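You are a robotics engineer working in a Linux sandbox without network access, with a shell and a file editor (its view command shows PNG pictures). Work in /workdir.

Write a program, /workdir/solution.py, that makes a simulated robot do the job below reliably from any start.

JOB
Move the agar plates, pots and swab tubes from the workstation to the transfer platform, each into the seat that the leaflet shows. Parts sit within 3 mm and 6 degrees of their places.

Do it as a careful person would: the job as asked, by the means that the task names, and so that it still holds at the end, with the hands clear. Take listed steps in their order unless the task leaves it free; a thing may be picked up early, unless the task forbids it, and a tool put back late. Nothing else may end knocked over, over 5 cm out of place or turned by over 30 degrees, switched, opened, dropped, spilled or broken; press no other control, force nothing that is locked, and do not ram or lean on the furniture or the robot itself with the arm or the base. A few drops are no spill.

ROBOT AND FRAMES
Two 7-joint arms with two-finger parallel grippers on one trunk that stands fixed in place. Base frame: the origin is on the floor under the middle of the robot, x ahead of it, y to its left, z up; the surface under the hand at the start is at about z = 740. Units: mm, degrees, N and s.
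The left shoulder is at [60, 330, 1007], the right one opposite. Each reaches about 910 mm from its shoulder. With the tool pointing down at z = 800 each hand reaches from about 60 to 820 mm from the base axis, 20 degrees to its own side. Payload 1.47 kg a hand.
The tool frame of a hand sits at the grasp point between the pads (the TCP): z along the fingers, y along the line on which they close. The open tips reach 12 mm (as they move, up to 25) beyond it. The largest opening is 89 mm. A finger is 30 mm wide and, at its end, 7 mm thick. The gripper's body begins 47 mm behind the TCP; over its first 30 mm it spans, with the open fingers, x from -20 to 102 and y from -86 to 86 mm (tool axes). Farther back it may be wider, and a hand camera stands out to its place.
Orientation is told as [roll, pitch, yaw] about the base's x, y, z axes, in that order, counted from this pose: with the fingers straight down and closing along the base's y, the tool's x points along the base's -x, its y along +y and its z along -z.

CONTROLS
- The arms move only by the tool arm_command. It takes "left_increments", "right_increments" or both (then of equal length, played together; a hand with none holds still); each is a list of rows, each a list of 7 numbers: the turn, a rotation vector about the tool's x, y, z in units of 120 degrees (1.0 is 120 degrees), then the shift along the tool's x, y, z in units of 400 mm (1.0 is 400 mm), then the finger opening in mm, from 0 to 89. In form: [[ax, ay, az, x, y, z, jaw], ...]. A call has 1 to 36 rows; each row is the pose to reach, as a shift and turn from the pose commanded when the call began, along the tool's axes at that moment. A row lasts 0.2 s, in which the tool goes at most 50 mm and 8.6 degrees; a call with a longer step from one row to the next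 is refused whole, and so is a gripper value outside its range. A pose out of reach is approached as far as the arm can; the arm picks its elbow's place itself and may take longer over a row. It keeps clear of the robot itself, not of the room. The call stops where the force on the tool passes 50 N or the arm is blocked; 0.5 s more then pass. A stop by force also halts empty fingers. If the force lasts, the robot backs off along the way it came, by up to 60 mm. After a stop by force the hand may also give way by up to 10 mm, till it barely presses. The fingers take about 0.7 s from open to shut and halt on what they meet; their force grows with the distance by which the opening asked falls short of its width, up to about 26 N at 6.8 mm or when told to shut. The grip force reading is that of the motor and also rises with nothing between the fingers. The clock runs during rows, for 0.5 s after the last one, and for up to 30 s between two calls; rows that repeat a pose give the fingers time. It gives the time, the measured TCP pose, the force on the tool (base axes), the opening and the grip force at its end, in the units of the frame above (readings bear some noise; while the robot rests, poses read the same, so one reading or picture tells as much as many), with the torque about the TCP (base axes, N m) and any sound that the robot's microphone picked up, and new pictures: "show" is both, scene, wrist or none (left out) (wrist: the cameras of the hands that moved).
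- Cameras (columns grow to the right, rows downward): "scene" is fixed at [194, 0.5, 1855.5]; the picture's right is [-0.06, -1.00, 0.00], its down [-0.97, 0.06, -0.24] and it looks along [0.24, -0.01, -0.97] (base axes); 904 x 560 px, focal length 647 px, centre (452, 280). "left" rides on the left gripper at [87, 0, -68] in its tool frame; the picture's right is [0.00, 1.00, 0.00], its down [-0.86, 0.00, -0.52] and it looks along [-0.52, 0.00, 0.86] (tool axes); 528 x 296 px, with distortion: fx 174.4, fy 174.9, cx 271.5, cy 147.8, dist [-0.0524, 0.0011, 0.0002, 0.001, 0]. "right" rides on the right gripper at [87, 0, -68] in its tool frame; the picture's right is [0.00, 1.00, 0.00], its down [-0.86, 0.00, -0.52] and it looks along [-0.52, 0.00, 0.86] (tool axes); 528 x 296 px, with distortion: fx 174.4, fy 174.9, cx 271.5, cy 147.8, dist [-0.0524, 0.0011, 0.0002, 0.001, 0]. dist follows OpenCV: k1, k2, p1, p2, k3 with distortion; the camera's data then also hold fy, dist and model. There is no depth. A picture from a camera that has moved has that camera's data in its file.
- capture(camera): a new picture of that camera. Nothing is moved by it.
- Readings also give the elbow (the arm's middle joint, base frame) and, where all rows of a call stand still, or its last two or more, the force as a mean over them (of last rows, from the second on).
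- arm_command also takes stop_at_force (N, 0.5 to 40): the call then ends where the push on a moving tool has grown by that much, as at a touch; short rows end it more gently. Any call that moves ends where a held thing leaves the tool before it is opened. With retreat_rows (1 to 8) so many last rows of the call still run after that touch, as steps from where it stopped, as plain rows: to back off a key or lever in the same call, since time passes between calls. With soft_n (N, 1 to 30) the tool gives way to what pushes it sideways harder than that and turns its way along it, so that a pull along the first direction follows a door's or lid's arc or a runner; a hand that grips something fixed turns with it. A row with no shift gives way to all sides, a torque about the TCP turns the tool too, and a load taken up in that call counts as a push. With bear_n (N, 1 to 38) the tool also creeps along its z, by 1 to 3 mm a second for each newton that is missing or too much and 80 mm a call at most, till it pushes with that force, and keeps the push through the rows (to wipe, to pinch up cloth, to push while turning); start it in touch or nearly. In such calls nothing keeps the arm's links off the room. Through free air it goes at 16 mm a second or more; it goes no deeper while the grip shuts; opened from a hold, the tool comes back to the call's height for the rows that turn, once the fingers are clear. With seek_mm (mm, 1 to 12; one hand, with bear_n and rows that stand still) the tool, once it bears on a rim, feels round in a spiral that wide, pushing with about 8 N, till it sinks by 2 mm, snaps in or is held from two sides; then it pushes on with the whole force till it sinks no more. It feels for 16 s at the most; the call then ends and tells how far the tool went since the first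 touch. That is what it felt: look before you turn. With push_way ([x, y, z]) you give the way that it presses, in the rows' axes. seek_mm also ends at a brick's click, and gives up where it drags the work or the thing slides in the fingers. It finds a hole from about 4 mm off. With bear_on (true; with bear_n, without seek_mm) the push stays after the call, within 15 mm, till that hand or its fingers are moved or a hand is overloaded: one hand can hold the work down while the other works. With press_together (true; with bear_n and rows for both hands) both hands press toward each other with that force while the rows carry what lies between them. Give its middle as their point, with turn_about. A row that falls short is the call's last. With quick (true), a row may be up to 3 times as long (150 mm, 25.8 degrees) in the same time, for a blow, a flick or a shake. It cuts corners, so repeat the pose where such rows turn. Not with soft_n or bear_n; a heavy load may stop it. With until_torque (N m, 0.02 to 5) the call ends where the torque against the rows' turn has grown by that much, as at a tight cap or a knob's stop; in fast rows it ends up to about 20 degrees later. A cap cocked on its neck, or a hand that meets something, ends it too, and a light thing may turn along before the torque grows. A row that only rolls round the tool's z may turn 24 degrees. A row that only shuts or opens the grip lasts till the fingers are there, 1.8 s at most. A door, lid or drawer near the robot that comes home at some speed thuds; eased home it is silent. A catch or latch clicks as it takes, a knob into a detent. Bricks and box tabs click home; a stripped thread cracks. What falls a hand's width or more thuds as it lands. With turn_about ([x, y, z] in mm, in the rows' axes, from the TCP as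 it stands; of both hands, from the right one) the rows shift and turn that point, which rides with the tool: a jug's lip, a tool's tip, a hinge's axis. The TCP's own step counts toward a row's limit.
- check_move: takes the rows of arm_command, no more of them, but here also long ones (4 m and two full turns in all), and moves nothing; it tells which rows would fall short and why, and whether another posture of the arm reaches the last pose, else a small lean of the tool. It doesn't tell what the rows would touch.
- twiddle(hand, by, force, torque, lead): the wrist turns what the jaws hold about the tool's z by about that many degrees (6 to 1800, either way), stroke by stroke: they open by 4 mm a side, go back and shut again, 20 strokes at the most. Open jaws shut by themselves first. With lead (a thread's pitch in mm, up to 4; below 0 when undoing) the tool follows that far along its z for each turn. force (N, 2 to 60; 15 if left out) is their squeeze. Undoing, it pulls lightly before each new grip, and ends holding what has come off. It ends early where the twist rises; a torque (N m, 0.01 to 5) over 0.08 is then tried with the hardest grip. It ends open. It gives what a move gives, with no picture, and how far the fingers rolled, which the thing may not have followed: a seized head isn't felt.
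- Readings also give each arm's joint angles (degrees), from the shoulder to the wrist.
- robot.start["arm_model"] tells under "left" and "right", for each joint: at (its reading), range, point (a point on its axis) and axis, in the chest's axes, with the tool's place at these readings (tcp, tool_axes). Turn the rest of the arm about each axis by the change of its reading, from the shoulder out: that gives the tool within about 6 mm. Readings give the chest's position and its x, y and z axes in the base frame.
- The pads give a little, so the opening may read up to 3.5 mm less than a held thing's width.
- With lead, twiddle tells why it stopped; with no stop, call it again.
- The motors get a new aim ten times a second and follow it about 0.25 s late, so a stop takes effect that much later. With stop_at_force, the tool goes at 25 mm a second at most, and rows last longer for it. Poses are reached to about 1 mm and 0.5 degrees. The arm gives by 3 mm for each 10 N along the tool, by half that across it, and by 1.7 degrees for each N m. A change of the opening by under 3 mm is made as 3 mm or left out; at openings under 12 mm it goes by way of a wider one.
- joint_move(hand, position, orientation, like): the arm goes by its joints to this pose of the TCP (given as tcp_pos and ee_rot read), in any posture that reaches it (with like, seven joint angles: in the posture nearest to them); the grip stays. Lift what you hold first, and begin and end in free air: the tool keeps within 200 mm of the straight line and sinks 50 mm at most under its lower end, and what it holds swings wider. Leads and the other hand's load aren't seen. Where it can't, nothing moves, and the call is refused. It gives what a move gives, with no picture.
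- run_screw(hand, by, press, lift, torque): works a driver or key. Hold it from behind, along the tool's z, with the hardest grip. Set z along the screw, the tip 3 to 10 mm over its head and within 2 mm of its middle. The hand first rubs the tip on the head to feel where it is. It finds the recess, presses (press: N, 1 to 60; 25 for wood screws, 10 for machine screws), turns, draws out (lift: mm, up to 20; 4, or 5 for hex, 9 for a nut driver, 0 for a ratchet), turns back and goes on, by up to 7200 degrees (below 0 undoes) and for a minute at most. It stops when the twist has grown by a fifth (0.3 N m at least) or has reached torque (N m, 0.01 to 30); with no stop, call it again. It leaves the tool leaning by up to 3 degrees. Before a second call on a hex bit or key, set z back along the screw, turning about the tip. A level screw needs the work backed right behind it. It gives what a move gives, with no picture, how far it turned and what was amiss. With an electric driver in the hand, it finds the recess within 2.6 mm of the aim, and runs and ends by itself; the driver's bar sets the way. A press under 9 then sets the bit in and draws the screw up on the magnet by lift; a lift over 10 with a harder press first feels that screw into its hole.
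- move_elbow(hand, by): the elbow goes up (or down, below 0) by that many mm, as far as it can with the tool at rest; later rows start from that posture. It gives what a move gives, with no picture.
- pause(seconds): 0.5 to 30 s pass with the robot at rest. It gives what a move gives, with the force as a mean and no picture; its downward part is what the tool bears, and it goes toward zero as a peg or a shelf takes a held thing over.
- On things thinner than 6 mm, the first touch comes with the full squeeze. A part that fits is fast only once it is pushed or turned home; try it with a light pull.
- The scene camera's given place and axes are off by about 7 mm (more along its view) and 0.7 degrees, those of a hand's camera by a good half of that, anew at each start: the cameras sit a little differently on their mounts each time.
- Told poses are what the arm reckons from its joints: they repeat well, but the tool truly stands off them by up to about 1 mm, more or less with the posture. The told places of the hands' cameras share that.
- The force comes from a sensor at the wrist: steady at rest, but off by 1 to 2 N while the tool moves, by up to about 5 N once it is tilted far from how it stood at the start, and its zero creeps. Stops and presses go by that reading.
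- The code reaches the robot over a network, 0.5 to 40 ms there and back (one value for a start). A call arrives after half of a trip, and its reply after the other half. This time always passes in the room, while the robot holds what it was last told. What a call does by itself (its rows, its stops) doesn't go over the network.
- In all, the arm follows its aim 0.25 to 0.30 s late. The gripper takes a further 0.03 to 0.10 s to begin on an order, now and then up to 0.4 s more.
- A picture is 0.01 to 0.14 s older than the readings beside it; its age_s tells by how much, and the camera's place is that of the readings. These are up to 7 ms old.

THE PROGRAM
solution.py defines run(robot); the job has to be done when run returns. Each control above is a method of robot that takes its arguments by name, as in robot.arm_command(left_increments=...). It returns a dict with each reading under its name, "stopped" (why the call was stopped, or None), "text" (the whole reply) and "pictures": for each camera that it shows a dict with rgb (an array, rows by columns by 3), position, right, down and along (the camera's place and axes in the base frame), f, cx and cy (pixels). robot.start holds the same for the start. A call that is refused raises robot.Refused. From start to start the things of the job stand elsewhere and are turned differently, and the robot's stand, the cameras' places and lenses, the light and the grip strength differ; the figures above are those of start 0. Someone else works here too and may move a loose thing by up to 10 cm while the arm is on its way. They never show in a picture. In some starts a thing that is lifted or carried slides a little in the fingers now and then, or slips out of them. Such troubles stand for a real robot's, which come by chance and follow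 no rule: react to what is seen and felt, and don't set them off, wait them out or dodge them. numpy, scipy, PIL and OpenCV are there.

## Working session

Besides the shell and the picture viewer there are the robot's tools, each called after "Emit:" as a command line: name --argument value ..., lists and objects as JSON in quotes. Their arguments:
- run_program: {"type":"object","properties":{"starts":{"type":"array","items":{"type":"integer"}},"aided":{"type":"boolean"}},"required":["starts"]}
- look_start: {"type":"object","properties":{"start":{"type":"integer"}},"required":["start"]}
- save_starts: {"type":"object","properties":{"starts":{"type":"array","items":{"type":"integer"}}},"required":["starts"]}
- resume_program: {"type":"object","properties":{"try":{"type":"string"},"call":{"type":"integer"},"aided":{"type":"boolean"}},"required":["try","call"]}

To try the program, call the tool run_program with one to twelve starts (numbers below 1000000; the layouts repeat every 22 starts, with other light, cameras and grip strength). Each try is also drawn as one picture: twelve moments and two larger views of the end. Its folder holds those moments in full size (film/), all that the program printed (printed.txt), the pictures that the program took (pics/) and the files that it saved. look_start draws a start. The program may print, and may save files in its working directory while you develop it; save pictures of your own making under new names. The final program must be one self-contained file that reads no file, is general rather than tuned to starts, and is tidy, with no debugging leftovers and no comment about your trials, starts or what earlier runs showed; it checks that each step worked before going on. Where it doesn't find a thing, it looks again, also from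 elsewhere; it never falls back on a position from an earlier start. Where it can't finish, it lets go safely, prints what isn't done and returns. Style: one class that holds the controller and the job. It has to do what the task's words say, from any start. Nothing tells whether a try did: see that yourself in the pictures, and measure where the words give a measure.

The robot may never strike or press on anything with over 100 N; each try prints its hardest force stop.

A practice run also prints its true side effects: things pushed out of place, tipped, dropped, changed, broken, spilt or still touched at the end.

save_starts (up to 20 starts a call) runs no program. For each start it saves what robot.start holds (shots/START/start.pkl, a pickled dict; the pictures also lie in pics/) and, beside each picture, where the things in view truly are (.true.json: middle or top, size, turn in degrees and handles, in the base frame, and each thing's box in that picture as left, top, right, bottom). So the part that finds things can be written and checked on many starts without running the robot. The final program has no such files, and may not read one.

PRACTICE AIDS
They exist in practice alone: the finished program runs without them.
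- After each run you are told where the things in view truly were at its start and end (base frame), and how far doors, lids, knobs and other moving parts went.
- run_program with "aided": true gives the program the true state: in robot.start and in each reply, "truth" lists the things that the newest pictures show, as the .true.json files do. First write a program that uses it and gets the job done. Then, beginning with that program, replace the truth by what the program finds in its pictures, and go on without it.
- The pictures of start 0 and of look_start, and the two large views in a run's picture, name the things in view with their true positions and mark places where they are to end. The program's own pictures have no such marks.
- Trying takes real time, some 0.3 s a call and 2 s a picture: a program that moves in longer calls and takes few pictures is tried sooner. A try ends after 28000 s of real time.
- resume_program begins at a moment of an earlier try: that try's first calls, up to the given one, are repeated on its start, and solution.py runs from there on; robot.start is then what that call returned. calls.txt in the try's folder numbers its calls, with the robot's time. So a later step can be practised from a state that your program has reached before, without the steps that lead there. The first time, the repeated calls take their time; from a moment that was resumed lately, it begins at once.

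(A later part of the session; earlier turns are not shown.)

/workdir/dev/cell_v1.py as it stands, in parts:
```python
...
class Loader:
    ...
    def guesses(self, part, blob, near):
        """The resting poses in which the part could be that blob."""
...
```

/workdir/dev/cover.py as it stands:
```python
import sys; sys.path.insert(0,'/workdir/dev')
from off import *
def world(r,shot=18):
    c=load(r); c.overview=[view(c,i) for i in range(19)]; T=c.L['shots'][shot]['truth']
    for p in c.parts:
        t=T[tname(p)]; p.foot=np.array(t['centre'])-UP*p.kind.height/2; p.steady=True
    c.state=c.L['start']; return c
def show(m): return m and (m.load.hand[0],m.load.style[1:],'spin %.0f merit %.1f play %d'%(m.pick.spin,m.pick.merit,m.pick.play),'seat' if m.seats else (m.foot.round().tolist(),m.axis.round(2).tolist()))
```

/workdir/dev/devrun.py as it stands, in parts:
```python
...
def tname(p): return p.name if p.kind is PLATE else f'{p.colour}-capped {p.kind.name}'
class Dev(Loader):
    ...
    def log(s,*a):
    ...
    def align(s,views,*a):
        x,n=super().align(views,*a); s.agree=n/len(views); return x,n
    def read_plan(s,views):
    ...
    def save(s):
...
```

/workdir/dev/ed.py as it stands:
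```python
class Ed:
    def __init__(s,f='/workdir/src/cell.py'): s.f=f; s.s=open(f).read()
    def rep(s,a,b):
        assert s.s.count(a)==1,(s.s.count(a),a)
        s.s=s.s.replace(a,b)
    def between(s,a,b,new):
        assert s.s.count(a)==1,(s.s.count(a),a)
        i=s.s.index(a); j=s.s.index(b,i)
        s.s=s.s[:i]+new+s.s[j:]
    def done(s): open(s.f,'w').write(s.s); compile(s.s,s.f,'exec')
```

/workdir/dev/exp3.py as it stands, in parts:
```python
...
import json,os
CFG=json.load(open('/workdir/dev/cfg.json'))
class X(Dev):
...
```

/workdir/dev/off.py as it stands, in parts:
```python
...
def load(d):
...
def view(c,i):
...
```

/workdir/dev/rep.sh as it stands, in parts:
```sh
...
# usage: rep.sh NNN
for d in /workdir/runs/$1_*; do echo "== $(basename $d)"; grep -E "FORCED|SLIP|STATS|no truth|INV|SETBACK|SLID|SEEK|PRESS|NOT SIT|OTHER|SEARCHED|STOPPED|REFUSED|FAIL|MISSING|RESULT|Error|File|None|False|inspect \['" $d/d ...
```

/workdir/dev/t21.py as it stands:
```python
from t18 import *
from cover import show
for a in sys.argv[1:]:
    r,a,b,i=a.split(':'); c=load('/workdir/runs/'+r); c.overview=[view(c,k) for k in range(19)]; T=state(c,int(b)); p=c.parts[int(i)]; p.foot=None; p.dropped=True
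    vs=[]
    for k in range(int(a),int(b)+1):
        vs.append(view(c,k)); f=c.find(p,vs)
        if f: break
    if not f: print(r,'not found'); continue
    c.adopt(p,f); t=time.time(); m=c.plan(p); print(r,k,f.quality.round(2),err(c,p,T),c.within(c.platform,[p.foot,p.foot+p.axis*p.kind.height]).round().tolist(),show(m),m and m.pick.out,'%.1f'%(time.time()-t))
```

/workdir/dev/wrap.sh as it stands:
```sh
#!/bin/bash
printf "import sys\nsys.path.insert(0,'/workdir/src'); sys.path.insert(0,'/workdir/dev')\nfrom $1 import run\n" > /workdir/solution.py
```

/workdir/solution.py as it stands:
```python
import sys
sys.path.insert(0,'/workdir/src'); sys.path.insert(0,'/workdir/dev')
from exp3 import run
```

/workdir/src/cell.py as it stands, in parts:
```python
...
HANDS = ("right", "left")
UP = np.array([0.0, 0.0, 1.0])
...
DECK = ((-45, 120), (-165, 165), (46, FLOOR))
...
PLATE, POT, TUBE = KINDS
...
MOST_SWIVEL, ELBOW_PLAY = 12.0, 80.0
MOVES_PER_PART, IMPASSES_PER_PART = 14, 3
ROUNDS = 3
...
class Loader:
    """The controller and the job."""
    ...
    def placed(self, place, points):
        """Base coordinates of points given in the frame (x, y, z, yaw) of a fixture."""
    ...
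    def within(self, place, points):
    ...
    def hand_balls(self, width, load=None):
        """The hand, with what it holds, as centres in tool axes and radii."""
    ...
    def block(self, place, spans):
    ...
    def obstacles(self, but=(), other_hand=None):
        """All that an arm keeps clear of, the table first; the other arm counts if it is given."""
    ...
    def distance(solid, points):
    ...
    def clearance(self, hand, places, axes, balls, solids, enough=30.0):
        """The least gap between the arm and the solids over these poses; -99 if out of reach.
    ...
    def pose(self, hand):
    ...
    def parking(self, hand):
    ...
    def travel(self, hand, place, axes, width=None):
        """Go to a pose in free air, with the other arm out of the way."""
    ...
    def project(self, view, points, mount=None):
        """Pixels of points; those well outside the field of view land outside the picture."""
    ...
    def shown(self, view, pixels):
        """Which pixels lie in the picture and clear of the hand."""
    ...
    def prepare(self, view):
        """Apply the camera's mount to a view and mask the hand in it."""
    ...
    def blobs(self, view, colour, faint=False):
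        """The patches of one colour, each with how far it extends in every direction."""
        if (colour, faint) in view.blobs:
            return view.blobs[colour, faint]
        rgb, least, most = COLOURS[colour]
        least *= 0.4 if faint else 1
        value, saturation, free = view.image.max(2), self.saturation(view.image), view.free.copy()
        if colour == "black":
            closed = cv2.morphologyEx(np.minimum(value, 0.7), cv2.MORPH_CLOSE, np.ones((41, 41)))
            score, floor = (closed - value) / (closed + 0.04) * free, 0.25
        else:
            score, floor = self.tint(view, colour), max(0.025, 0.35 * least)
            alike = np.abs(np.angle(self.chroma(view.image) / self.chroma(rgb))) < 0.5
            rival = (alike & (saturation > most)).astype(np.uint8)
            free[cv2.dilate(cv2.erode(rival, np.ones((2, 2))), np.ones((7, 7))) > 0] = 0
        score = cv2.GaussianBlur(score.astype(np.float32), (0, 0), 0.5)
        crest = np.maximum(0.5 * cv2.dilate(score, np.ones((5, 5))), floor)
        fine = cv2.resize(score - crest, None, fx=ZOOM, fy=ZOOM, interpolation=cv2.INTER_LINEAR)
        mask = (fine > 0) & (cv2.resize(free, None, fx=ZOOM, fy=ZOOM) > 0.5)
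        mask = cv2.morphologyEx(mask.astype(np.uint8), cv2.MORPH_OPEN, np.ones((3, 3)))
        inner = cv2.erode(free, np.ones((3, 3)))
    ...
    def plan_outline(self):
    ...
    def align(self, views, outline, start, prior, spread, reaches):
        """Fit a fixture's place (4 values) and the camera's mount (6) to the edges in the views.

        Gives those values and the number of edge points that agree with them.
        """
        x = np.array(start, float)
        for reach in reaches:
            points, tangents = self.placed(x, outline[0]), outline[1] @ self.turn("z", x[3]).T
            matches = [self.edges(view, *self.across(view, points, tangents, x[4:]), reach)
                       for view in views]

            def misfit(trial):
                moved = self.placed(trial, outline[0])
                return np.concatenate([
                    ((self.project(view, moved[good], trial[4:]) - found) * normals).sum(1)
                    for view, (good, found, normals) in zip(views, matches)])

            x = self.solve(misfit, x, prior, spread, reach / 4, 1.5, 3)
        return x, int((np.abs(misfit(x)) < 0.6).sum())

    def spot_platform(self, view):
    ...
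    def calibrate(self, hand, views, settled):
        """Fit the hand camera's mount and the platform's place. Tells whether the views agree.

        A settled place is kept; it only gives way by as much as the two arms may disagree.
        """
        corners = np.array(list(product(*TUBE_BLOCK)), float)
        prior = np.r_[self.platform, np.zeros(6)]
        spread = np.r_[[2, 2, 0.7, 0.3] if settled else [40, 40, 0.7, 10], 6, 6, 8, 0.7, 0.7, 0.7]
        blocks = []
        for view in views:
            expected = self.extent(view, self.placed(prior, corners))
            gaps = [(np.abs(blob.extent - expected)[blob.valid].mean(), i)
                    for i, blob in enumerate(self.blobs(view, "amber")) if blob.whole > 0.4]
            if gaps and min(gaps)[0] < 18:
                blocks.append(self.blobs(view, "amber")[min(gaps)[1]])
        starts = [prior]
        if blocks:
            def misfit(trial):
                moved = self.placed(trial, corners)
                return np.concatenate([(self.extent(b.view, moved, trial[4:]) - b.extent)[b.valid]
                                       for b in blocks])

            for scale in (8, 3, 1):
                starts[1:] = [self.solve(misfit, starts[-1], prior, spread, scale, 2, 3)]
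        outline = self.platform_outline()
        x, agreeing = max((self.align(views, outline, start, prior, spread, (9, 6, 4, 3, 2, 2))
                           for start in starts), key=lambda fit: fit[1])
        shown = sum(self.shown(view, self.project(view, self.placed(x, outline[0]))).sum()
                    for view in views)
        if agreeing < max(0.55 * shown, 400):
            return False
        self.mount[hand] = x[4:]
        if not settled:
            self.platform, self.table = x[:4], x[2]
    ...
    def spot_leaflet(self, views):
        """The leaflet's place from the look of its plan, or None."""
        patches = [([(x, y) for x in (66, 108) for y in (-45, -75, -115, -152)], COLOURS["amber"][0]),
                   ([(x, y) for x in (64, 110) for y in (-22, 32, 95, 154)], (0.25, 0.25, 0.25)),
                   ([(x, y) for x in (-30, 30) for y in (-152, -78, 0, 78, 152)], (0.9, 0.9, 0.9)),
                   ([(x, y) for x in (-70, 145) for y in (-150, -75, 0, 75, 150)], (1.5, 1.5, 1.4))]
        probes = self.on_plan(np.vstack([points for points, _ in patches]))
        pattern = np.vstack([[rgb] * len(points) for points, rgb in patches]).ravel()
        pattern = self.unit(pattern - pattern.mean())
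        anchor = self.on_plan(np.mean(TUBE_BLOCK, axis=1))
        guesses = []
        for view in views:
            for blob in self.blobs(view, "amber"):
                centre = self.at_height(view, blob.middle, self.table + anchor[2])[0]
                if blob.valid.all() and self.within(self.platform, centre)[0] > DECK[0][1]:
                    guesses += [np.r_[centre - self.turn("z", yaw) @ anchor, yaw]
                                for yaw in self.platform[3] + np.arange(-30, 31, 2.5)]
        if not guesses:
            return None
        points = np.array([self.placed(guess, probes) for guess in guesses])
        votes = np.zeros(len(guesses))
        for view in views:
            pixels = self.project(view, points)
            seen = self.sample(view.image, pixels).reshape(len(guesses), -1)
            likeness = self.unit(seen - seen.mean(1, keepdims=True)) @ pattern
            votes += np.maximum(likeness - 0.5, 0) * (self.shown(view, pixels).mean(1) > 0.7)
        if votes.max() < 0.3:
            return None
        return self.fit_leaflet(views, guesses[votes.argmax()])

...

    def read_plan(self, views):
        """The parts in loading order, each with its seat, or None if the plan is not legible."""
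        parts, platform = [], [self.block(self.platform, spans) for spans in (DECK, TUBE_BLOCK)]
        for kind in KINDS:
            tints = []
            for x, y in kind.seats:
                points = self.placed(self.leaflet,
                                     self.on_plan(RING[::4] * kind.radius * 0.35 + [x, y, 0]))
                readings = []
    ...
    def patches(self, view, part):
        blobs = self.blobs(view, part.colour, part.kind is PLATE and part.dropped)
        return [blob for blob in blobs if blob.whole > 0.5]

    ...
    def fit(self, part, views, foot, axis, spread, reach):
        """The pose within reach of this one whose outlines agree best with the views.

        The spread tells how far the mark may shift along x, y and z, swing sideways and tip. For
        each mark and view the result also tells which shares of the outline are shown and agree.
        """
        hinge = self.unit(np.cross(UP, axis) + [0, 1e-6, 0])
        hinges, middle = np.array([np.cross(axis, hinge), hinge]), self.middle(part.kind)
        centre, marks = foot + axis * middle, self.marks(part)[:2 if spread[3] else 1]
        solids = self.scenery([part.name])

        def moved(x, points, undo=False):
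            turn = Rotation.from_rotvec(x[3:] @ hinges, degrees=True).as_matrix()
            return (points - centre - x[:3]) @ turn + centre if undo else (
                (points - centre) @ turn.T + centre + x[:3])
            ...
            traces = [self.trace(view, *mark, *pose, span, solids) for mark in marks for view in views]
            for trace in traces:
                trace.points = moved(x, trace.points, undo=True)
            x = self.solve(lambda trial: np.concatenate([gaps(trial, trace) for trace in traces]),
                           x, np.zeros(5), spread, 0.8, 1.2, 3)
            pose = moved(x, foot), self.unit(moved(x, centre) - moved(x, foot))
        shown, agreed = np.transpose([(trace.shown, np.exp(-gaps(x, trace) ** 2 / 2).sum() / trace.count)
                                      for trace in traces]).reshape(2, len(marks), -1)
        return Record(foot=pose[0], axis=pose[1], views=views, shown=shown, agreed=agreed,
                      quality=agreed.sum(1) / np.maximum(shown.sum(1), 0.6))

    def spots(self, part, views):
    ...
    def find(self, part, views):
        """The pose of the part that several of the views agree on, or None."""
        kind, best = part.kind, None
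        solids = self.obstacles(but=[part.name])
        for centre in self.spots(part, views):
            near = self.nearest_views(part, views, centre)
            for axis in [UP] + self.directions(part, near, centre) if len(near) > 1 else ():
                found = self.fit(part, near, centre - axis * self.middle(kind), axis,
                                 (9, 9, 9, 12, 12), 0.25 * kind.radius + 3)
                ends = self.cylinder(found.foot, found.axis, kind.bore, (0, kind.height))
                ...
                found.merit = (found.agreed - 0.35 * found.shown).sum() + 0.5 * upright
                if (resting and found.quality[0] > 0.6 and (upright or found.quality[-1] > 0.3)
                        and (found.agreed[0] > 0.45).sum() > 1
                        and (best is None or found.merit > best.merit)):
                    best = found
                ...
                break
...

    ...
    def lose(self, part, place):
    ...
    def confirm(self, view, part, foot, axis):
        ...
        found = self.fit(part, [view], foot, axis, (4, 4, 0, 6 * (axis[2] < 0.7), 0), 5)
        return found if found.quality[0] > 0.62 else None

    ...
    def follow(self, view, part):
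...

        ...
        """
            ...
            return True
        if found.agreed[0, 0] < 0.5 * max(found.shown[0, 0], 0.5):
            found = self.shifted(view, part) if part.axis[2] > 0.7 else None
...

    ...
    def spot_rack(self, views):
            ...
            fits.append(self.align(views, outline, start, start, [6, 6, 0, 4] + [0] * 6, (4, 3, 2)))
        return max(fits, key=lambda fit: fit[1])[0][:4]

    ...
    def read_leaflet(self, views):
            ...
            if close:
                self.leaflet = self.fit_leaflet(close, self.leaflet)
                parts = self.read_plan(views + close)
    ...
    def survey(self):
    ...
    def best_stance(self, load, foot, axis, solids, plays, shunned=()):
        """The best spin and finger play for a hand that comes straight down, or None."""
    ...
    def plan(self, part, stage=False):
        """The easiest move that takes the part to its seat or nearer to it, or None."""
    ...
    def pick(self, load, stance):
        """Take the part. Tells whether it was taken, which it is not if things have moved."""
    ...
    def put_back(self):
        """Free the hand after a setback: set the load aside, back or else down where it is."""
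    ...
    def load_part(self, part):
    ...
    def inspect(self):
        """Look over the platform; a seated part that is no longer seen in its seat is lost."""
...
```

View /workdir/v/m.png

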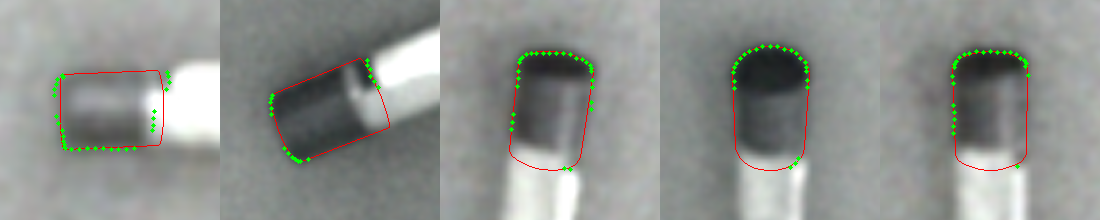

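```bash
cd /workdir/dev; cat > e5.py <<'E'
from ed import Ed
e=Ed()
e.between('''            closed = cv2.morphologyEx(np.minimum(value, 0.7)''','''        else:
            score, floor = self.tint''','''            dim = np.minimum(value, 0.7)
            around = (cv2.medianBlur((dim * 360).astype(np.uint8), 41) / 360 if faint else
                      cv2.morphologyEx(dim, cv2.MORPH_CLOSE, np.ones((41, 41))))
            score, floor = (around - value) / (around + 0.04) * free, 0.1 if faint else 0.25
''')
e.rep('''        blobs = self.blobs(view, part.colour, part.kind is PLATE and part.dropped)
''','''        """The blobs that may be the part; one that fell may show its pale side or lie on the mat."""
        faint = part.dropped and (part.kind is PLATE or part.colour == "black")
        blobs = self.blobs(view, part.colour, faint)
''')
e.rep('''        each mark and view the result also tells which shares of the outline are shown and agree.
''','''        each mark and view the result also tells which shares of the outline are shown and agree.
        The filling of a lying part adds to the evidence of each view, and to the trust in all.
''')
e.rep('''        return Record(foot=pose[0], axis=pose[1], views=views, shown=shown, agreed=agreed,
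                      quality=agreed.sum(1) / np.maximum(shown.sum(1), 0.6))
''','''        quality = agreed.sum(1) / np.maximum(shown.sum(1), 0.6)
        weights = np.array([1, 0.4 * (pose[1][2] < 0.7)])[:len(marks)]
        return Record(foot=pose[0], axis=pose[1], views=views, shown=shown, agreed=agreed,
                      quality=quality, evidence=weights @ agreed, trust=weights @ quality)
''')
e.rep('''                if (resting and found.quality[0] > 0.6 and (upright or found.quality[-1] > 0.3)
                        and (found.agreed[0] > 0.45).sum() > 1
''','''                core = found.foot + np.outer(np.arange(8, kind.height, 2), found.axis)
                if (resting and self.distance(deck, core).min() > 0 and found.trust > 0.6
                        and (upright or found.quality[-1] > 0.3) and (found.evidence > 0.45).sum() > 1
''')
e.rep('''        solids = self.obstacles(but=[part.name])
        for centre in self.spots''','''        solids, deck = self.obstacles([part.name]), self.block(self.platform, DECK)
        for centre in self.spots''')
e.rep('''        return found if found.quality[0] > 0.62 else None''','''        return found if found.trust > 0.62 else None''')
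e.rep('''        if found.agreed[0, 0] < 0.5 * max(found.shown[0, 0], 0.5):''','''        if found.evidence[0] < 0.5 * max(found.shown[0, 0], 0.5):''')
e.done()
E
python e5.py; grep -E "sight.*black" ../runs/024_start79/dev.txt | head -2 | cut -c1-60;  grep -E "sight.*black" ../runs/024_start76/dev.txt | head -2 | cut -c1-60; grep -E "sight.*black" ../runs/024_start77/dev.txt | head -2 | cut -c1-60; python t21.py 024_start82:62:89:8 024_start82:90:96:8 024_start79:63:79:8 022_start72:54:76:8 022_start66:98:116:8 024_start76:58:72:8 024_start77:56:62:8 024_start80:61:65:8 024_start81:64:70:8 | cut -c1-170
```

```text
[413 597s cpu47]   sight 62 black swab tube: err [ 0.2 -0.7 
[416 601s cpu47]   sight 63 black swab tube: err [-0.5 -1.1 
[366 539s cpu55]   sight 56 black swab tube: err [-0.9 -0.3 
[368 543s cpu55]   sight 57 black swab tube: err [-2.2 -1.  
[352 514s cpu53]   sight 55 black swab tube: err [ 0.5 -1.4 
[355 518s cpu53]   sight 56 black swab tube: err [ 0.3 -1.7 
024_start82 66 [0.49 0.79] black swab tube: err [2.  0.5 0.1] tilt 89/89 steady [62, 64, 63] [[122.0, 294.0, 12.0], [47.0, 253.0, 14.0]] ('r', (60, (76, 15)), 'spin 28 me
024_start82 not found
024_start79 67 [0.48 0.55] black swab tube: err [ 0.3  0.3 -0.2] tilt 89/89 steady [63, 65, 64, 67, 66] [[144.0, 305.0, 12.0], [85.0, 244.0, 14.0]] ('l', (90, (76, 15)), 
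022_start72 55 [0.68 0.86] black swab tube: err [ 0.4  0.6 -0.7] tilt 89/89 steady [55, 54] [[136.0, 317.0, 12.0], [62.0, 276.0, 14.0]] ('r', (-90, (76, 15)), 'spin -151 
022_start66 105 [0.74 0.77] black swab tube: err [ 2.   0.2 -0.5] tilt 89/89 steady [101, 99] [[24.0, 190.0, 6.0], [-54.0, 157.0, 8.0]] None None 9.2
024_start76 62 [0.63 0.7 ] black swab tube: err [-1.4 -0.   2.9] tilt 94/89 ASKEW [59, 61, 62] [[228.0, 293.0, 13.0], [300.0, 338.0, 7.0]] ('l', (115, (14, 13)), 'spin 19
024_start77 58 [0.86 0.06] black swab tube: err [-0.2 -1.8  0.4] tilt 0/0 steady [56, 58] [[173.0, 329.0, 6.0], [173.0, 329.0, 91.0]] ('r', (25, (76, 15)), 'spin 210 meri
024_start80 62 [0.93 0.76] black swab tube: err [-1.2 -0.6 -0.9] tilt 0/0 steady [62, 61] [[-24.0, -89.0, 56.0], [-24.0, -89.0, 141.0]] ('r', (0, (76, 15)), 'spin 80 meri
024_start81 66 [0.79 0.58] black swab tube: err [-51.2 -47.2  -0.4] tilt 89/89 steady [66, 65, 64] [[-196.0, 71.0, 6.0], [-256.0, 11.0, 8.0]] ('r', (90, (42, 13)), 'spin 
```

```bash
cd /workdir/runs; sed -n '/PLAN green swab/,/RESULT/p' 024_start75/dev.txt | sed 's/ cpu[0-9]*//; s/swab tube//g' | cut -c1-150 | head -14; grep -c . 024_start75/calls.txt; n=$(grep -A8 "PLAN green swab" 024_start75/dev.txt | grep sight | tail -1 | sed -E 's/^\[([0-9]+).*/\1/'); awk -v n=$n 'NR>=n && NR<n+18' 024_start75/calls.txt | cut -c1-110
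```

```text
[456 642s] PLAN green  [728. 100. 746.] (('right', 25, (76, 15)), 'spin 200 merit 10.6 play 18', 'seat')
[462 651s]   sight 65 green : err [-0.2 -1.2  0.3] tilt 0/0 steady n5
[464 655s]   sight 66 green : err [-0.2 -0.4  0.3] tilt 0/0 steady n5
[473 669s]    straighten right [ 13.   9. -12. 122.   3.  24.  -1.] [  5.   9.  -4. 122.   0.  24.   1.] t 1.0 [0. 0. 0.] LOADED
[474 669s]    over rel(tool) [0.5 0.1 0. ] tilt 0 
[476 672s]    SEEK
[477 691s]    insert True [-1.6  0.6 -0.2] calls 3
[480 694s] PLAN black  [729. 145. 746.] (('right', 35, (76, 15)), 'spin 220 merit 10.7 play 18', 'seat')
[484 700s]   sight 69 black : err [ 0.4 -0.6  0.3] tilt 0/0 steady n5
[486 704s]   sight 70 black : err [-0.2 -1.4  0.3] tilt 0/0 steady n5
[492 714s]    straighten right [ 14.   4.  21. 134.   9.   8. -13.] [ 28.   4.   8. 133.  13.   8. -16.] t 1.2 [ 0. -0. -0.] LOADED
[496 718s]    straighten right [ 40. -10. -16. 144.  44.  21. -69.] [ 25. -10.  -0. 143.  49.  22. -72.] t 1.1 [ 0.  1. -0.] LOADED
[499 720s]    straighten right [  16.   -1.  -15.  130.   45.   51. -104.] [  16.   -1.  -15.  130.   45.   50. -104.] t 1.1 [-0. -0.  0.] LOADED
[501 722s]    straighten right [   9.    9.  -20.  116.   40.   70. -120.] [  -5.    8.   -5.  116.   38.   68. -119.] t 1.2 [-1.  0. -0.] LOADED
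545
484 700.2 s capture
485 704.0 s arm_command
486 704.0 s capture
487 706.6 s arm_command
488 708.2 s arm_command
489 709.4 s arm_command
490 710.8 s arm_command
491 712.7 s arm_command
492 713.9 s joint_move
493 714.8 s arm_command
494 715.6 s arm_command
495 716.4 s arm_command
496 717.5 s joint_move
497 718.2 s arm_command
498 719.2 s arm_command
499 720.3 s joint_move
500 721.2 s arm_command
501 722.4 s joint_move
```

```bash
cd /workdir/dev; python - <<'E'
from t18 import *
for r,k,i in (('024_start80',75,9),('024_start76',72,8),('024_start81',56,7)):
    c=load('/workdir/runs/'+r); print(c.L['shots'][k]['truth'][tname(c.parts[i])])
E
```

```text
{'name': 'pink-capped swab tube', 'centre': [593.0, 51.0, 747.0], 'size': [15.0, 15.0, 85.0], 'yaw': -91.0, 'tilt': 89, 'foot_top_z': [738.0, 756.0]}
{'name': 'black-capped swab tube', 'centre': [872.0, 81.0, 747.0], 'size': [15.0, 15.0, 85.0], 'yaw': -56.0, 'tilt': 89, 'foot_top_z': [737.0, 758.0]}
{'name': 'green-capped swab tube', 'centre': [650.0, -53.0, 747.0], 'size': [15.0, 15.0, 85.0], 'yaw': -118.0, 'tilt': 89, 'foot_top_z': [737.0, 758.0]}
```

```bash
cd /workdir/dev; cat > e6.py <<'E'
from ed import Ed
e=Ed()
e.rep("min(part.kind.bore - 2.5, 12)","min(part.kind.bore - 3, 12)")
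e.rep("product((0, 9, -9), HANDS, (1, -1)) if lying]","product((0, 10, -10), HANDS, (1, -1)) if lying]")
e.done()
E
python e6.py; cat > exp5.py <<'E'
import devrun
from devrun import *
import json
devrun.CAP=2300
CFG=json.load(open('/workdir/dev/cfg.json'))
ROUTES=dict(A=[(172,285,100),(-130,130,120),(-130,-95,120),(87,-95,120)],B=[(172,285,150),(87,-95,150)],C=[(172,285,95),(15,150,95),(15,-95,95),(87,-95,105)])
class X(Dev):
    rng=np.random.default_rng()
    def straighten(s,hand): Loader.straighten(s,hand)
    def rel(s,tag): pass
    def drop(s,p):
        p.seated=False; p.failures=[]; m=s.plan(p)
        if not m or not s.pick(m.load,m.pick): return False
        l=s.load
        name=s.rng.choice(list(CFG['routes'])); pts=np.array(ROUTES[name],float); seg=np.linalg.norm(np.diff(pts,axis=0),axis=1); cum=np.r_[0,np.cumsum(seg)]
        for _ in range(30):
            d=s.rng.uniform(0,cum[-1]); i=np.searchsorted(cum,d)-1; way=(pts[i+1]-pts[i])/seg[i]; at=pts[i]+way*(d-cum[i]); moving=s.rng.random()<0.65
            so=s.obstacles(other_hand=s.parking('left')); st=s.best_stance(l,s.placed(s.platform,at),UP,so,(9,))
            if not st: continue
            places=st.place+np.outer(np.arange(-3,2)*42*moving,way); axes=np.array([st.axes]*5)
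            if s.clearance('right',places,axes,s.hand_balls(l.width+9,l),so)>6: break
        else: return False
        s.travel('right',places[0],st.axes)
        rows=s.rows('right',s.pose('right'),places[1:],axes[1:])
        for r in rows[2:]: r[6]=l.width+9
        s.state=s.robot.arm_command(right_increments=rows); s.jaw['right']=l.width+9
        s.load=None; p.dropped=True; s.lose(p,s.pose('right')[0]); s.case=f'{name} {at.round().astype(int).tolist()} mv{int(moving)}'
        return True
    def adopt(s,p,f):
        super().adopt(p,f)
        if s.first is None: s.first=s.within(s.platform,[p.foot,p.foot+p.axis*p.kind.height]).round().astype(int).tolist()
    first=None
    def go(s):
        s.survey()
        for p in s.parts: s.load_part(p)
        for p in s.parts[:6:-1]:
            while p.seated and s.robot.n<1900:
                n=s.robot.n
                try:
                    if not s.drop(p): s.log('CASE skipped'); s.first=0
                    else: s.first=None
                except Setback as e: s.log('CASE setback',e); s.first=0
                if s.load: s.put_back()
                s.load_part(p)
                if s.first!=0: s.log('CASE',s.case,'->',s.first,'OK' if p.seated else 'LOST',p.colour,s.robot.n-n)
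def run(robot):
    d=X(robot)
    try: d.go()
    except Exception: d.log(traceback.format_exc()[-500:])
    d.save()
E
echo '{"routes":"BCC"}' > cfg.json; ./wrap.sh exp5; sed -i 's/IMPASSES_PER_PART = 14, 3/IMPASSES_PER_PART = 14, 2/' ../src/cell.py
```

```text
(no output)
```

Emit:
run_program --starts '[83,84,85,86,87,88]'

```text
start 83: the program ran to its end; ended at 2428 s after 1410 calls; force stops 0; side effects: none; picture: runs/025_start83/film.png
truly, at the start (base frame, mm): brown agar plate middle [494.0, 157.0, 754.0], turned -116.0 degrees; red agar plate middle [782.0, 315.0, 748.0], turned -44.0 degrees; yellow agar plate middle [444.0, 294.0, 748.0], turned -58.0 degrees; purple agar plate middle [377.0, -107.0, 748.0], turned -28.0 degrees; green-capped pot middle [630.0, 136.0, 781.0], turned 136.0 degrees; orange-capped pot middle [796.0, -2.0, 775.0], turned -139.0 degrees; blue-capped pot middle [635.0, 29.0, 781.0], turned -125.0 degrees; pink-capped swab tube middle [729.0, 5.0, 788.0], turned -90.0 degrees; black-capped swab tube middle [729.0, 95.0, 788.0], turned -90.0 degrees; green-capped swab tube middle [729.0, 50.0, 788.0], turned -90.0 degrees
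truly, at the end (base frame, mm): brown agar plate middle [557.0, -117.0, 800.0], turned -136.0 degrees; red agar plate middle [556.0, -196.0, 800.0], turned -136.0 degrees; yellow agar plate middle [556.0, -275.0, 800.0], turned -98.0 degrees; purple agar plate middle [558.0, -352.0, 800.0], turned -114.0 degrees; green-capped pot middle [644.0, -108.0, 827.0], turned 146.0 degrees; orange-capped pot middle [644.0, -172.0, 827.0], turned 121.0 degrees; blue-capped pot middle [644.0, -235.0, 827.0], turned -154.0 degrees; pink-capped swab tube middle [605.0, -256.0, 799.0], turned 178.0 degrees; black-capped swab tube middle [601.0, -176.0, 802.0], turned 171.0 degrees; notebook middle [849.0, 660.0, 746.0], turned -96.0 degrees

start 84: the program ran to its end; ended at 2503 s after 1526 calls; force stops 0; side effects: tp swab pink on the floor; picture: runs/025_start84/film.png
truly, at the start (base frame, mm): brown agar plate middle [646.0, 150.0, 754.0], turned 22.0 degrees; red agar plate middle [360.0, 233.0, 748.0], turned -118.0 degrees; yellow agar plate middle [527.0, 137.0, 754.0], turned 99.0 degrees; purple agar plate middle [738.0, 328.0, 754.0], turned -35.0 degrees; green-capped pot middle [596.0, 50.0, 779.0], turned -36.0 degrees; orange-capped pot middle [904.0, 202.0, 775.0], turned 40.0 degrees; blue-capped pot middle [423.0, 38.0, 775.0], turned 131.0 degrees; pink-capped swab tube middle [729.0, 105.0, 788.0], turned -90.0 degrees; black-capped swab tube middle [729.0, 195.0, 788.0], turned -90.0 degrees; green-capped swab tube middle [729.0, 150.0, 788.0], turned -90.0 degrees; leaflet middle [830.0, -183.0, 873.0], turned -83.0 degrees
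truly, at the end (base frame, mm): brown agar plate middle [557.0, -17.0, 800.0], turned 12.0 degrees; red agar plate middle [557.0, -95.0, 800.0], turned -139.0 degrees; yellow agar plate middle [556.0, -174.0, 800.0], turned 69.0 degrees; purple agar plate middle [557.0, -252.0, 800.0], turned -116.0 degrees; green-capped pot middle [644.0, -10.0, 827.0], turned 147.0 degrees; orange-capped pot middle [644.0, -72.0, 827.0], turned -78.0 degrees; blue-capped pot middle [644.0, -135.0, 827.0], turned 101.0 degrees; black-capped swab tube middle [605.0, -199.0, 799.0], turned -179.0 degrees

start 85: the program ran to its end; ended at 81 s after 60 calls; force stops 0; side effects: none; picture: runs/025_start85/film.png
truly, at the start (base frame, mm): brown agar plate middle [651.0, 162.0, 754.0], turned 95.0 degrees; red agar plate middle [321.0, 69.0, 748.0], turned -130.0 degrees; yellow agar plate middle [549.0, 404.0, 748.0], turned -116.0 degrees; purple agar plate middle [525.0, 264.0, 754.0], turned -27.0 degrees; green-capped pot middle [913.0, 166.0, 775.0], turned 34.0 degrees; orange-capped pot middle [788.0, 416.0, 775.0], turned -118.0 degrees; blue-capped pot middle [404.0, 278.0, 775.0], turned -156.0 degrees; pink-capped swab tube middle [729.0, 105.0, 788.0], turned -90.0 degrees; black-capped swab tube middle [729.0, 195.0, 788.0], turned -90.0 degrees; green-capped swab tube middle [729.0, 150.0, 788.0], turned -90.0 degrees
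truly, at the end (base frame, mm): brown agar plate middle [651.0, 162.0, 754.0], turned 95.0 degrees; red agar plate middle [321.0, 69.0, 748.0], turned -130.0 degrees; yellow agar plate middle [549.0, 404.0, 748.0], turned -116.0 degrees; purple agar plate middle [525.0, 264.0, 754.0], turned -27.0 degrees; green-capped pot middle [913.0, 166.0, 775.0], turned 34.0 degrees; orange-capped pot middle [788.0, 416.0, 775.0], turned -118.0 degrees; blue-capped pot middle [404.0, 278.0, 775.0], turned -156.0 degrees; pink-capped swab tube middle [729.0, 105.0, 788.0], turned -90.0 degrees; black-capped swab tube middle [729.0, 195.0, 788.0], turned -90.0 degrees; green-capped swab tube middle [729.0, 150.0, 788.0], turned -90.0 degrees; leaflet middle [844.0, -197.0, 873.0], turned -82.0 degrees; pen pot middle [909.0, -490.0, 789.0], turned -70.0 degrees

start 86: the program ran to its end; ended at 2700 s after 1674 calls; force stops 0; side effects: none; picture: runs/025_start86/film.png
truly, at the start (base frame, mm): brown agar plate middle [325.0, -86.0, 748.0], turned 85.0 degrees; red agar plate middle [543.0, 45.0, 754.0], turned 81.0 degrees; yellow agar plate middle [876.0, 147.0, 748.0], turned -8.0 degrees; purple agar plate middle [711.0, 249.0, 753.0], turned -11.0 degrees; green-capped pot middle [717.0, -192.0, 775.0], turned -141.0 degrees; orange-capped pot middle [535.0, 119.0, 781.0], turned -9.0 degrees; blue-capped pot middle [417.0, 130.0, 775.0], turned -167.0 degrees; pink-capped swab tube middle [729.0, 5.0, 788.0], turned -90.0 degrees; black-capped swab tube middle [729.0, 95.0, 788.0], turned -90.0 degrees; green-capped swab tube middle [729.0, 50.0, 788.0], turned -90.0 degrees
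truly, at the end (base frame, mm): brown agar plate middle [557.0, -117.0, 800.0], turned 77.0 degrees; red agar plate middle [557.0, -195.0, 800.0], turned 61.0 degrees; yellow agar plate middle [557.0, -273.0, 800.0], turned 62.0 degrees; purple agar plate middle [557.0, -351.0, 800.0], turned -109.0 degrees; green-capped pot middle [644.0, -109.0, 827.0], turned 149.0 degrees; orange-capped pot middle [644.0, -173.0, 827.0], turned -39.0 degrees; blue-capped pot middle [643.0, -234.0, 827.0], turned 130.0 degrees; green-capped swab tube middle [605.0, -329.0, 799.0], turned -1.0 degrees; leaflet middle [877.0, -186.0, 873.0], turned -91.0 degrees; pen pot middle [909.0, -590.0, 789.0], turned -70.0 degrees

start 87: the program ran to its end; ended at 2753 s after 1723 calls; force stops 0; side effects: none; picture: runs/025_start87/film.png
truly, at the start (base frame, mm): brown agar plate middle [665.0, 187.0, 754.0], turned -149.0 degrees; red agar plate middle [661.0, 100.0, 754.0], turned -81.0 degrees; yellow agar plate middle [490.0, 262.0, 751.0], turned 12.0 degrees; purple agar plate middle [652.0, 11.0, 754.0], turned -159.0 degrees; green-capped pot middle [452.0, 62.0, 775.0], turned 108.0 degrees; orange-capped pot middle [910.0, 97.0, 775.0], turned -46.0 degrees; blue-capped pot middle [734.0, 301.0, 775.0], turned 141.0 degrees; pink-capped swab tube middle [729.0, 5.0, 788.0], turned -90.0 degrees; black-capped swab tube middle [729.0, 95.0, 788.0], turned -90.0 degrees; green-capped swab tube middle [729.0, 50.0, 788.0], turned -90.0 degrees
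truly, at the end (base frame, mm): brown agar plate middle [556.0, -117.0, 800.0], turned 101.0 degrees; red agar plate middle [557.0, -195.0, 800.0], turned -84.0 degrees; yellow agar plate middle [557.0, -273.0, 800.0], turned -101.0 degrees; purple agar plate middle [558.0, -351.0, 800.0], turned 123.0 degrees; green-capped pot middle [644.0, -108.0, 827.0], turned 88.0 degrees; orange-capped pot middle [644.0, -171.0, 827.0], turned 152.0 degrees; blue-capped pot middle [643.0, -234.0, 827.0], turned 61.0 degrees; pink-capped swab tube middle [741.0, -140.0, 747.0], turned -36.0 degrees; black-capped swab tube middle [542.0, -360.0, 747.0], turned -143.0 degrees; green-capped swab tube middle [604.0, -133.0, 799.0], turned 175.0 degrees; leaflet middle [880.0, -198.0, 873.0], turned -89.0 degrees

start 88: the program ran to its end; ended at 1424 s after 906 calls; force stops 0; side effects: none; picture: runs/025_start88/film.png
truly, at the start (base frame, mm): brown agar plate middle [366.0, 58.0, 748.0], turned 52.0 degrees; red agar plate middle [636.0, 176.0, 754.0], turned -70.0 degrees; yellow agar plate middle [576.0, 70.0, 754.0], turned 123.0 degrees; purple agar plate middle [626.0, 305.0, 748.0], turned -77.0 degrees; green-capped pot middle [440.0, 297.0, 775.0], turned 116.0 degrees; orange-capped pot middle [394.0, 168.0, 775.0], turned 165.0 degrees; blue-capped pot middle [711.0, 260.0, 775.0], turned 170.0 degrees; pink-capped swab tube middle [729.0, 5.0, 788.0], turned -90.0 degrees; black-capped swab tube middle [729.0, 95.0, 788.0], turned -90.0 degrees; green-capped swab tube middle [729.0, 50.0, 788.0], turned -90.0 degrees
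truly, at the end (base frame, mm): brown agar plate middle [556.0, -117.0, 800.0], turned 22.0 degrees; red agar plate middle [558.0, -195.0, 800.0], turned -80.0 degrees; yellow agar plate middle [558.0, -273.0, 800.0], turned 93.0 degrees; purple agar plate middle [557.0, -351.0, 800.0], turned 162.0 degrees; green-capped pot middle [643.0, -108.0, 827.0], turned 75.0 degrees; orange-capped pot middle [643.0, -172.0, 827.0], turned 125.0 degrees; blue-capped pot middle [644.0, -234.0, 827.0], turned 101.0 degrees; pink-capped swab tube middle [605.0, -249.0, 799.0], turned -1.0 degrees; black-capped swab tube middle [606.0, -334.0, 799.0], turned -1.0 degrees; green-capped swab tube middle [593.0, -302.0, 805.0], turned -180.0 degrees; leaflet middle [807.0, -273.0, 873.0], turned -87.0 degrees; pen pot middle [909.0, -590.0, 789.0], turned -70.0 degrees
```

```bash
cd /workdir/runs; sed 's/ cpu[0-9]*//' 025_start85/dev.txt | cut -c1-160 | tail -8; grep -h CASE 025_*/dev.txt | sed -E 's/^\[[^]]*\] CASE //; s/, /,/g' | sort
```

```text
    ~~~~~~~~~~~~~~^^
  File "/workdir/src/cell.py", line 1351, in survey
    self.parts = self.read_leaflet(views)
                 ~~~~~~~~~~~~~~~~~^^^^^^^
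  File "/workdir/src/cell.py", line 1340, in read_leaflet
    raise Setback("the leaflet could not be read")
cell.Setback: the leaflet could not be read

B [100,-38,150] mv0 -> None LOST pink 380
B [100,-39,150] mv1 -> None LOST green 355
B [101,-30,150] mv0 -> None LOST black 401
B [102,-27,150] mv1 -> None LOST green 387
B [107,-8,150] mv1 -> [[-285,153,6],[-358,109,8]] OK pink 175
B [109,3,150] mv1 -> [[146,50,6],[148,-35,8]] LOST pink 77
B [114,24,150] mv1 -> None LOST black 369
B [97,-49,150] mv1 -> None LOST pink 353
C [15,-1,95] mv1 -> [[14,38,76],[16,-47,75]] OK green 74
C [15,-4,95] mv1 -> [[46,27,58],[47,-58,60]] LOST pink 65
C [15,-47,95] mv1 -> [[49,22,58],[47,-63,60]] LOST pink 70
C [15,-48,95] mv0 -> [[14,-46,68],[16,-49,153]] OK black 124
C [15,-60,95] mv0 -> [[47,-67,65],[47,-152,56]] LOST black 249
C [15,-61,95] mv1 -> [[37,-25,62],[34,-110,64]] LOST green 66
C [15,-71,95] mv1 -> [[13,-26,75],[-2,-110,80]] OK pink 67
C [15,-77,95] mv1 -> [[16,-41,79],[20,-126,79]] OK pink 68
C [15,10,95] mv1 -> [[16,28,75],[10,-57,78]] OK green 83
C [15,109,95] mv0 -> None LOST black 413
C [15,12,95] mv1 -> [[15,37,74],[26,-47,79]] OK pink 68
C [15,144,95] mv1 -> [[14,256,13],[-17,177,11]] OK black 97
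C [15,145,95] mv1 -> [[13,176,0],[13,176,85]] OK pink 60
C [15,2,95] mv1 -> [[13,47,75],[15,-38,78]] OK pink 73
C [15,63,95] mv1 -> [[14,118,77],[18,33,79]] OK pink 72
C [15,72,95] mv1 -> [[21,160,62],[52,83,77]] OK green 80
C [15,79,95] mv1 -> [[14,118,78],[29,34,79]] OK pink 72
C [15,90,95] mv1 -> [[46,144,58],[48,59,60]] LOST green 85
C [49,-95,100] mv0 -> [[48,-95,52],[48,-95,137]] OK black 70
C [52,-95,100] mv1 -> None LOST black 347
C [76,-95,103] mv1 -> [[48,-53,66],[48,-137,59]] LOST green 87
C [84,210,95] mv0 -> [[-34,263,12],[-3,342,14]] OK green 111
```

```bash
cd /workdir/dev; sed 's/ cpu[0-9]*//' ../runs/025_start85/dev.txt | cut -c1-160 | grep -v straighten | head -8; cat t14.py | head -30; cat > t26.py <<'E'
from off import *
c=load('/workdir/runs/025_start85'); n=len(c.L['shots']); vs=[view(c,i) for i in range(1,n)]; print(n,c.leaflet)
tiles=[]
for v in vs[-6:]:
    im=(np.clip(v.image/1.6,0,1)**0.8*255).astype(np.uint8).copy()
    for q in c.project(v,c.placed(c.leaflet,c.plan_outline()[0])): cv2.circle(im,tuple(q.round().astype(int).tolist()),0,(255,0,0),-1)
    tiles.append(im)
cv2.imwrite('/workdir/v/m.png',np.vstack([np.hstack(tiles[i:i+2]) for i in (0,2,4)])[...,::-1])
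E
python t26.py
```

```text
[25 28s] calib right 5 True [ 556.4 -135.1  739.8    0.2] [ 0.89 -0.19  5.19 -0.15  0.68  0.02] 449.4
[33 42s] plan 6 None
[41 54s] plan 7 None
[50 67s] plan 8 None
[60 81s] plan 9 None
[60 81s] , in run
    try: d.go()
         ~~~~^^
# per-kind tints and scores of the leaflet reading on all logs
from off import *
import glob
def tints_of(c,views):
    out=[]; platform=[c.block(c.platform,s) for s in (DECK,TUBE_BLOCK)]
    for kind in KINDS:
        T=[]
        for x,y in kind.seats:
            points=c.placed(c.leaflet,c.on_plan(RING[::4]*kind.radius*0.35+[x,y,0])); R=[]
            for v in views:
                px=c.project(v,points)
                if c.shown(v,px).all() and not c.hidden(v,points,platform).any(): R.append((np.linalg.det(np.cov(px.T)),c.sample(v.image,px).mean(0)))
            s,col=zip(*R); T.append(np.average(col,axis=0,weights=np.square(s)))
        out.append(np.array(T))
    return out
ALL={}
for d in sorted(glob.glob('/workdir/runs/019_*')+glob.glob('/workdir/runs/020_*')):
    c=load(d); 
    n=[int(l.split('plan')[1].split()[0]) for l in open(d+'/dev.txt') if '] plan ' in l][0]
    views=[view(c,i) for i in range(1,n+1)]
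    T=tints_of(c,views); ALL[d]=T; line=d[-11:]
    for kind,t in zip(KINDS,T):
        u=c.unit((t-t.mean(0)).ravel()); M=[]
        for order in permutations(kind.colours):
            p=np.array([INKS[k] for k in order]); M.append((c.unit((p-p.mean(0)).ravel())@u,order))
        (s,_),(b,o)=sorted(M)[-2:]
        line+=f'  {b:.2f}/{s:.2f} {o==kind.colours}'
    print(line,c.leaflet.round(1))
pickle.dump(ALL,open('leaf.pkl','wb'))
for k in range(3): print(np.mean([T[k] for T in ALL.values()],0).round(2), np.std([T[k] for T in ALL.values()],0).round(2),ALL['/workdir/runs/020_start65'][k].round(2),sep='\n')
10 [776.17867356 -61.45537698 739.07803744 -10.94173307]
```

View /workdir/v/m.png

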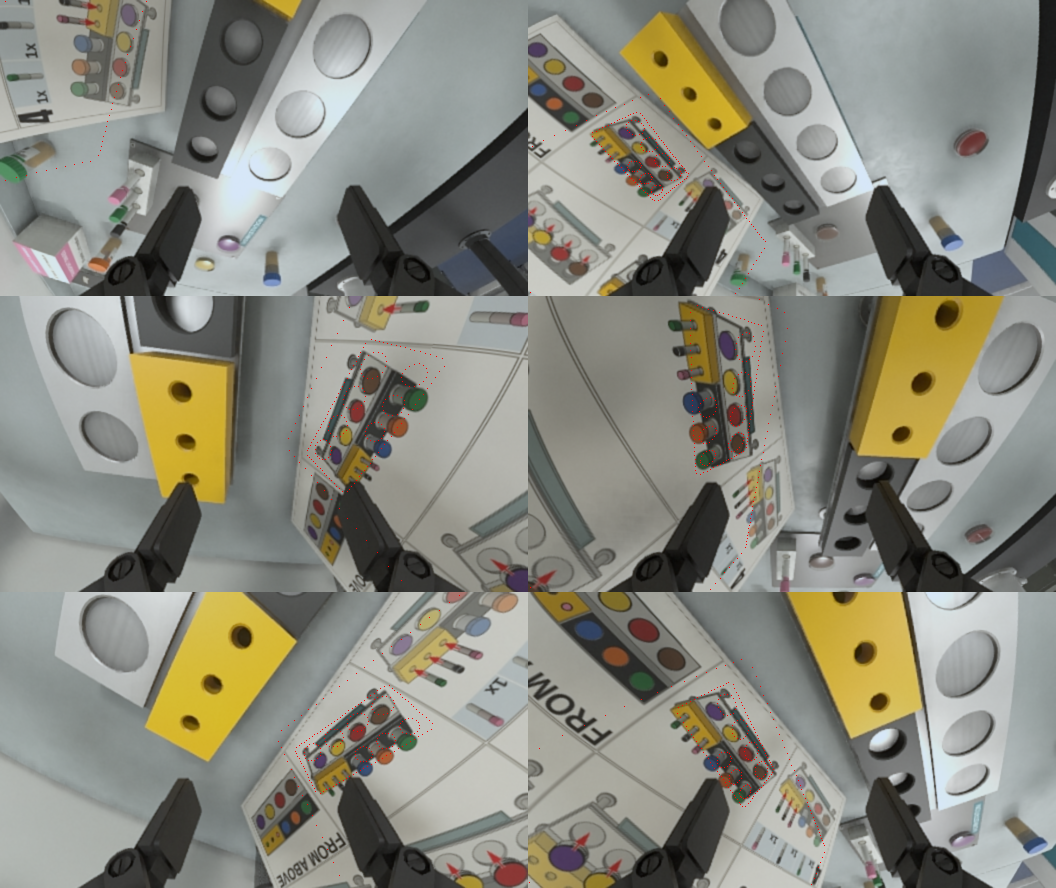

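```bash
cd /workdir/dev; cat > t27.py <<'E'
from off import *
import glob,inspect,textwrap,cell
src=textwrap.dedent(inspect.getsource(Loader.spot_leaflet)).split("    if votes.max() < 0.3")[0]+"    return np.array(guesses),votes\n"
ns=dict(vars(cell)); exec(src,ns)
for d in sorted(sum((glob.glob('/workdir/runs/'+p) for p in sys.argv[1].split(',')),[])):
    c=load(d); vs=[view(c,i) for i in range(1,6)]; r=ns['spot_leaflet'](c,vs)
    if r is None: print(d[-7:],'none'); continue
    g,v=r; out=[]
    while len(out)<3 and v.max()>0.1:
        b=g[v.argmax()]; st=np.r_[b,c.mount['right']]; x,n=c.align(vs,c.plan_outline(),st,st,[10,10,1,4]+[0]*6,(4,3,2,1.5))
        sh=sum(c.shown(w,c.project(w,c.placed(x,c.plan_outline()[0]))).sum() for w in vs)
        out.append('%.2f %d/%d%s'%(v.max(),n,sh,'*' if np.linalg.norm(x[:2]-c.leaflet[:2])<8 else ' ')); v[np.linalg.norm(g[:,:2]-b[:2],axis=1)<45]=0
    print(d[-7:],' | '.join(out))
E
python t27.py '025*,024*,021*' | column -c 160
```

```text
bash: column: command not found
Exception ignored on flushing sys.stdout:
BrokenPipeError: [Errno 32] Broken pipe
```

```bash
cd /workdir/dev; python t27.py '025*,024*,021*' | sed 's/^start//' | paste - - 
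```

```text
58 1.44 632/792* | 0.60 232/825  | 0.52 210/620 	62 1.30 762/874* | 0.52 290/932  | 0.35 264/886 
65 1.42 701/806* | 0.54 291/824  | 0.21 303/796 	66 0.95 643/865* | 0.48 253/855  | 0.26 242/884 
67 1.45 708/831* | 0.57 272/850  | 0.27 235/613 	68 1.44 703/841* | 0.58 243/850  | 0.11 226/808 
69 0.67 611/843* | 0.21 213/806 	70 1.33 685/819* | 0.57 252/844  | 0.29 253/862 
71 1.44 681/822* | 0.60 233/829  | 0.29 175/585 	72 1.45 697/845* | 0.48 237/865  | 0.29 205/713 
73 1.32 676/788* | 0.43 257/828  | 0.38 251/807 	74 0.90 656/775* | 0.57 206/802  | 0.31 251/826 
75 0.93 637/762* | 0.56 247/802  | 0.30 257/804 	76 1.46 705/837* | 0.65 290/869  | 0.31 200/646 
77 1.46 713/821* | 0.71 238/840  | 0.10 247/807 	78 1.44 652/788* | 0.49 290/844  | 0.23 238/710 
79 1.31 644/762* | 0.45 260/792  | 0.32 193/796 	80 1.43 686/800* | 0.63 220/751  | 0.52 282/840 
81 1.42 649/819* | 0.60 219/816  | 0.18 254/804 	82 1.33 711/808* | 0.66 243/767  | 0.45 259/861 
83 1.24 635/793* | 0.42 197/704  | 0.36 234/836 	84 1.14 672/797* | 0.47 262/897  | 0.24 237/843 
85 0.52 220/839* | 0.48 609/731  | 0.24 219/865 	86 1.44 650/824* | 0.68 236/829  | 0.12 247/814 
87 1.43 679/812* | 0.62 259/826  | 0.14 244/791 	88 0.94 625/823* | 0.43 265/831  | 0.18 233/829 
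```

```bash
cd /workdir/dev; cat > e7.py <<'E'
from ed import Ed
e=Ed()
e.rep('''        Gives those values and the number of edge points that agree with them.
''','''        Gives those, how many edge points agree with them, and what share that is of those in view.
''')
e.rep('''        return x, int((np.abs(misfit(x)) < 0.6).sum())
''','''        agreeing = (np.abs(misfit(x)) < 0.6).sum()
        shown = sum(self.shown(view, self.project(view, points, x[4:])).sum() for view in views)
        return Record(place=x[:4], mount=x[4:], agreeing=agreeing, share=agreeing / max(shown, 1))
''')
e.between('''        x, agreeing = max((self.align(views, outline''','''        for view in views:
            self.prepare(view)''','''        best = max((self.align(views, outline, start, prior, spread, (9, 6, 4, 3, 2, 2))
                    for start in starts), key=lambda fit: fit.agreeing)
        if best.agreeing < 400 or best.share < 0.55:
            return False
        self.mount[hand] = best.mount
        if not settled:
            self.platform, self.table = best.place, best.place[2]
''')
e.between('''        if votes.max() < 0.3:''','''    def read_plan(self, views):''','''        guesses = np.array(guesses)
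        while votes.max() > 0.1:
            guess = guesses[votes.argmax()]
            fit = self.fit_leaflet(views, guess)
            if fit.share > 0.55:
                return fit.place
            votes[np.linalg.norm((guesses - guess) * [1, 1, 0, 4], axis=1) < 30] = 0
        return None

    def fit_leaflet(self, views, place):
        start = np.r_[place, self.mount[views[0].hand]]
        return self.align(views, self.plan_outline(), start, start, [10, 10, 1, 4] + [0] * 6,
                          (4, 3, 2, 1.5))

''')
e.rep("self.leaflet = self.fit_leaflet(close, self.leaflet)","self.leaflet = self.fit_leaflet(close, self.leaflet).place")
e.rep("return max(fits, key=lambda fit: fit[1])[0][:4]","return max(fits, key=lambda fit: fit.agreeing).place")
e.done()
d=Ed('/workdir/dev/devrun.py'); d.rep("x,n=super().align(views,*a); s.agree=n/len(views); return x,n","f=super().align(views,*a); s.agree=round(f.share,2); return f"); d.done()
E
python e7.py; cat > t27.py <<'E'
from off import *
import glob
for d in sorted(sum((glob.glob('/workdir/runs/'+p) for p in sys.argv[1].split(',')),[])):
    c=load(d); vs=[view(c,i) for i in range(1,6)]; old=c.leaflet; c.leaflet=c.spot_leaflet(vs); e=np.abs(c.leaflet-old).max()
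    p=c.read_plan(vs+[view(c,6)]); ok=p and [q.colour for q in p]==[q.colour for q in c.parts]
    if e>3 or not ok: print(d[-7:],c.leaflet.round(1),old.round(1),ok)
E
python t27.py '025*,024*,021*,020*'; sed -n '/def route/,/return None$/p' ../src/cell.py | tail -5; grep -n "self.route(" ../src/cell.py
```

```text
start66 [ 709.8 -277.7  740.3    3.5] [ 706.  -279.8  739.4    4.2] False
start85 [ 746.4 -211.4  741.2    8. ] [776.2 -61.5 739.1 -10.9] True
start88 [ 709.  -278.9  741.5    3.7] [ 705.5 -279.2  740.9    4.3] None
                corner = end + [aside, -inward, max(height - end[2], 0) + extra, 0, 0, 0]
                corner[5] = np.clip(corner[5], 22, 338)
                if gap(corner) > margin and gap(end, corner) > least:
                    return corner
            return None
538:        corners = self.route(hand, self.polar_now(hand), self.polar(hand, place, axes),
1559:            if put and self.route(hand, self.polar(hand, pick.place + pick.out + 36 * UP, pick.axes),
```

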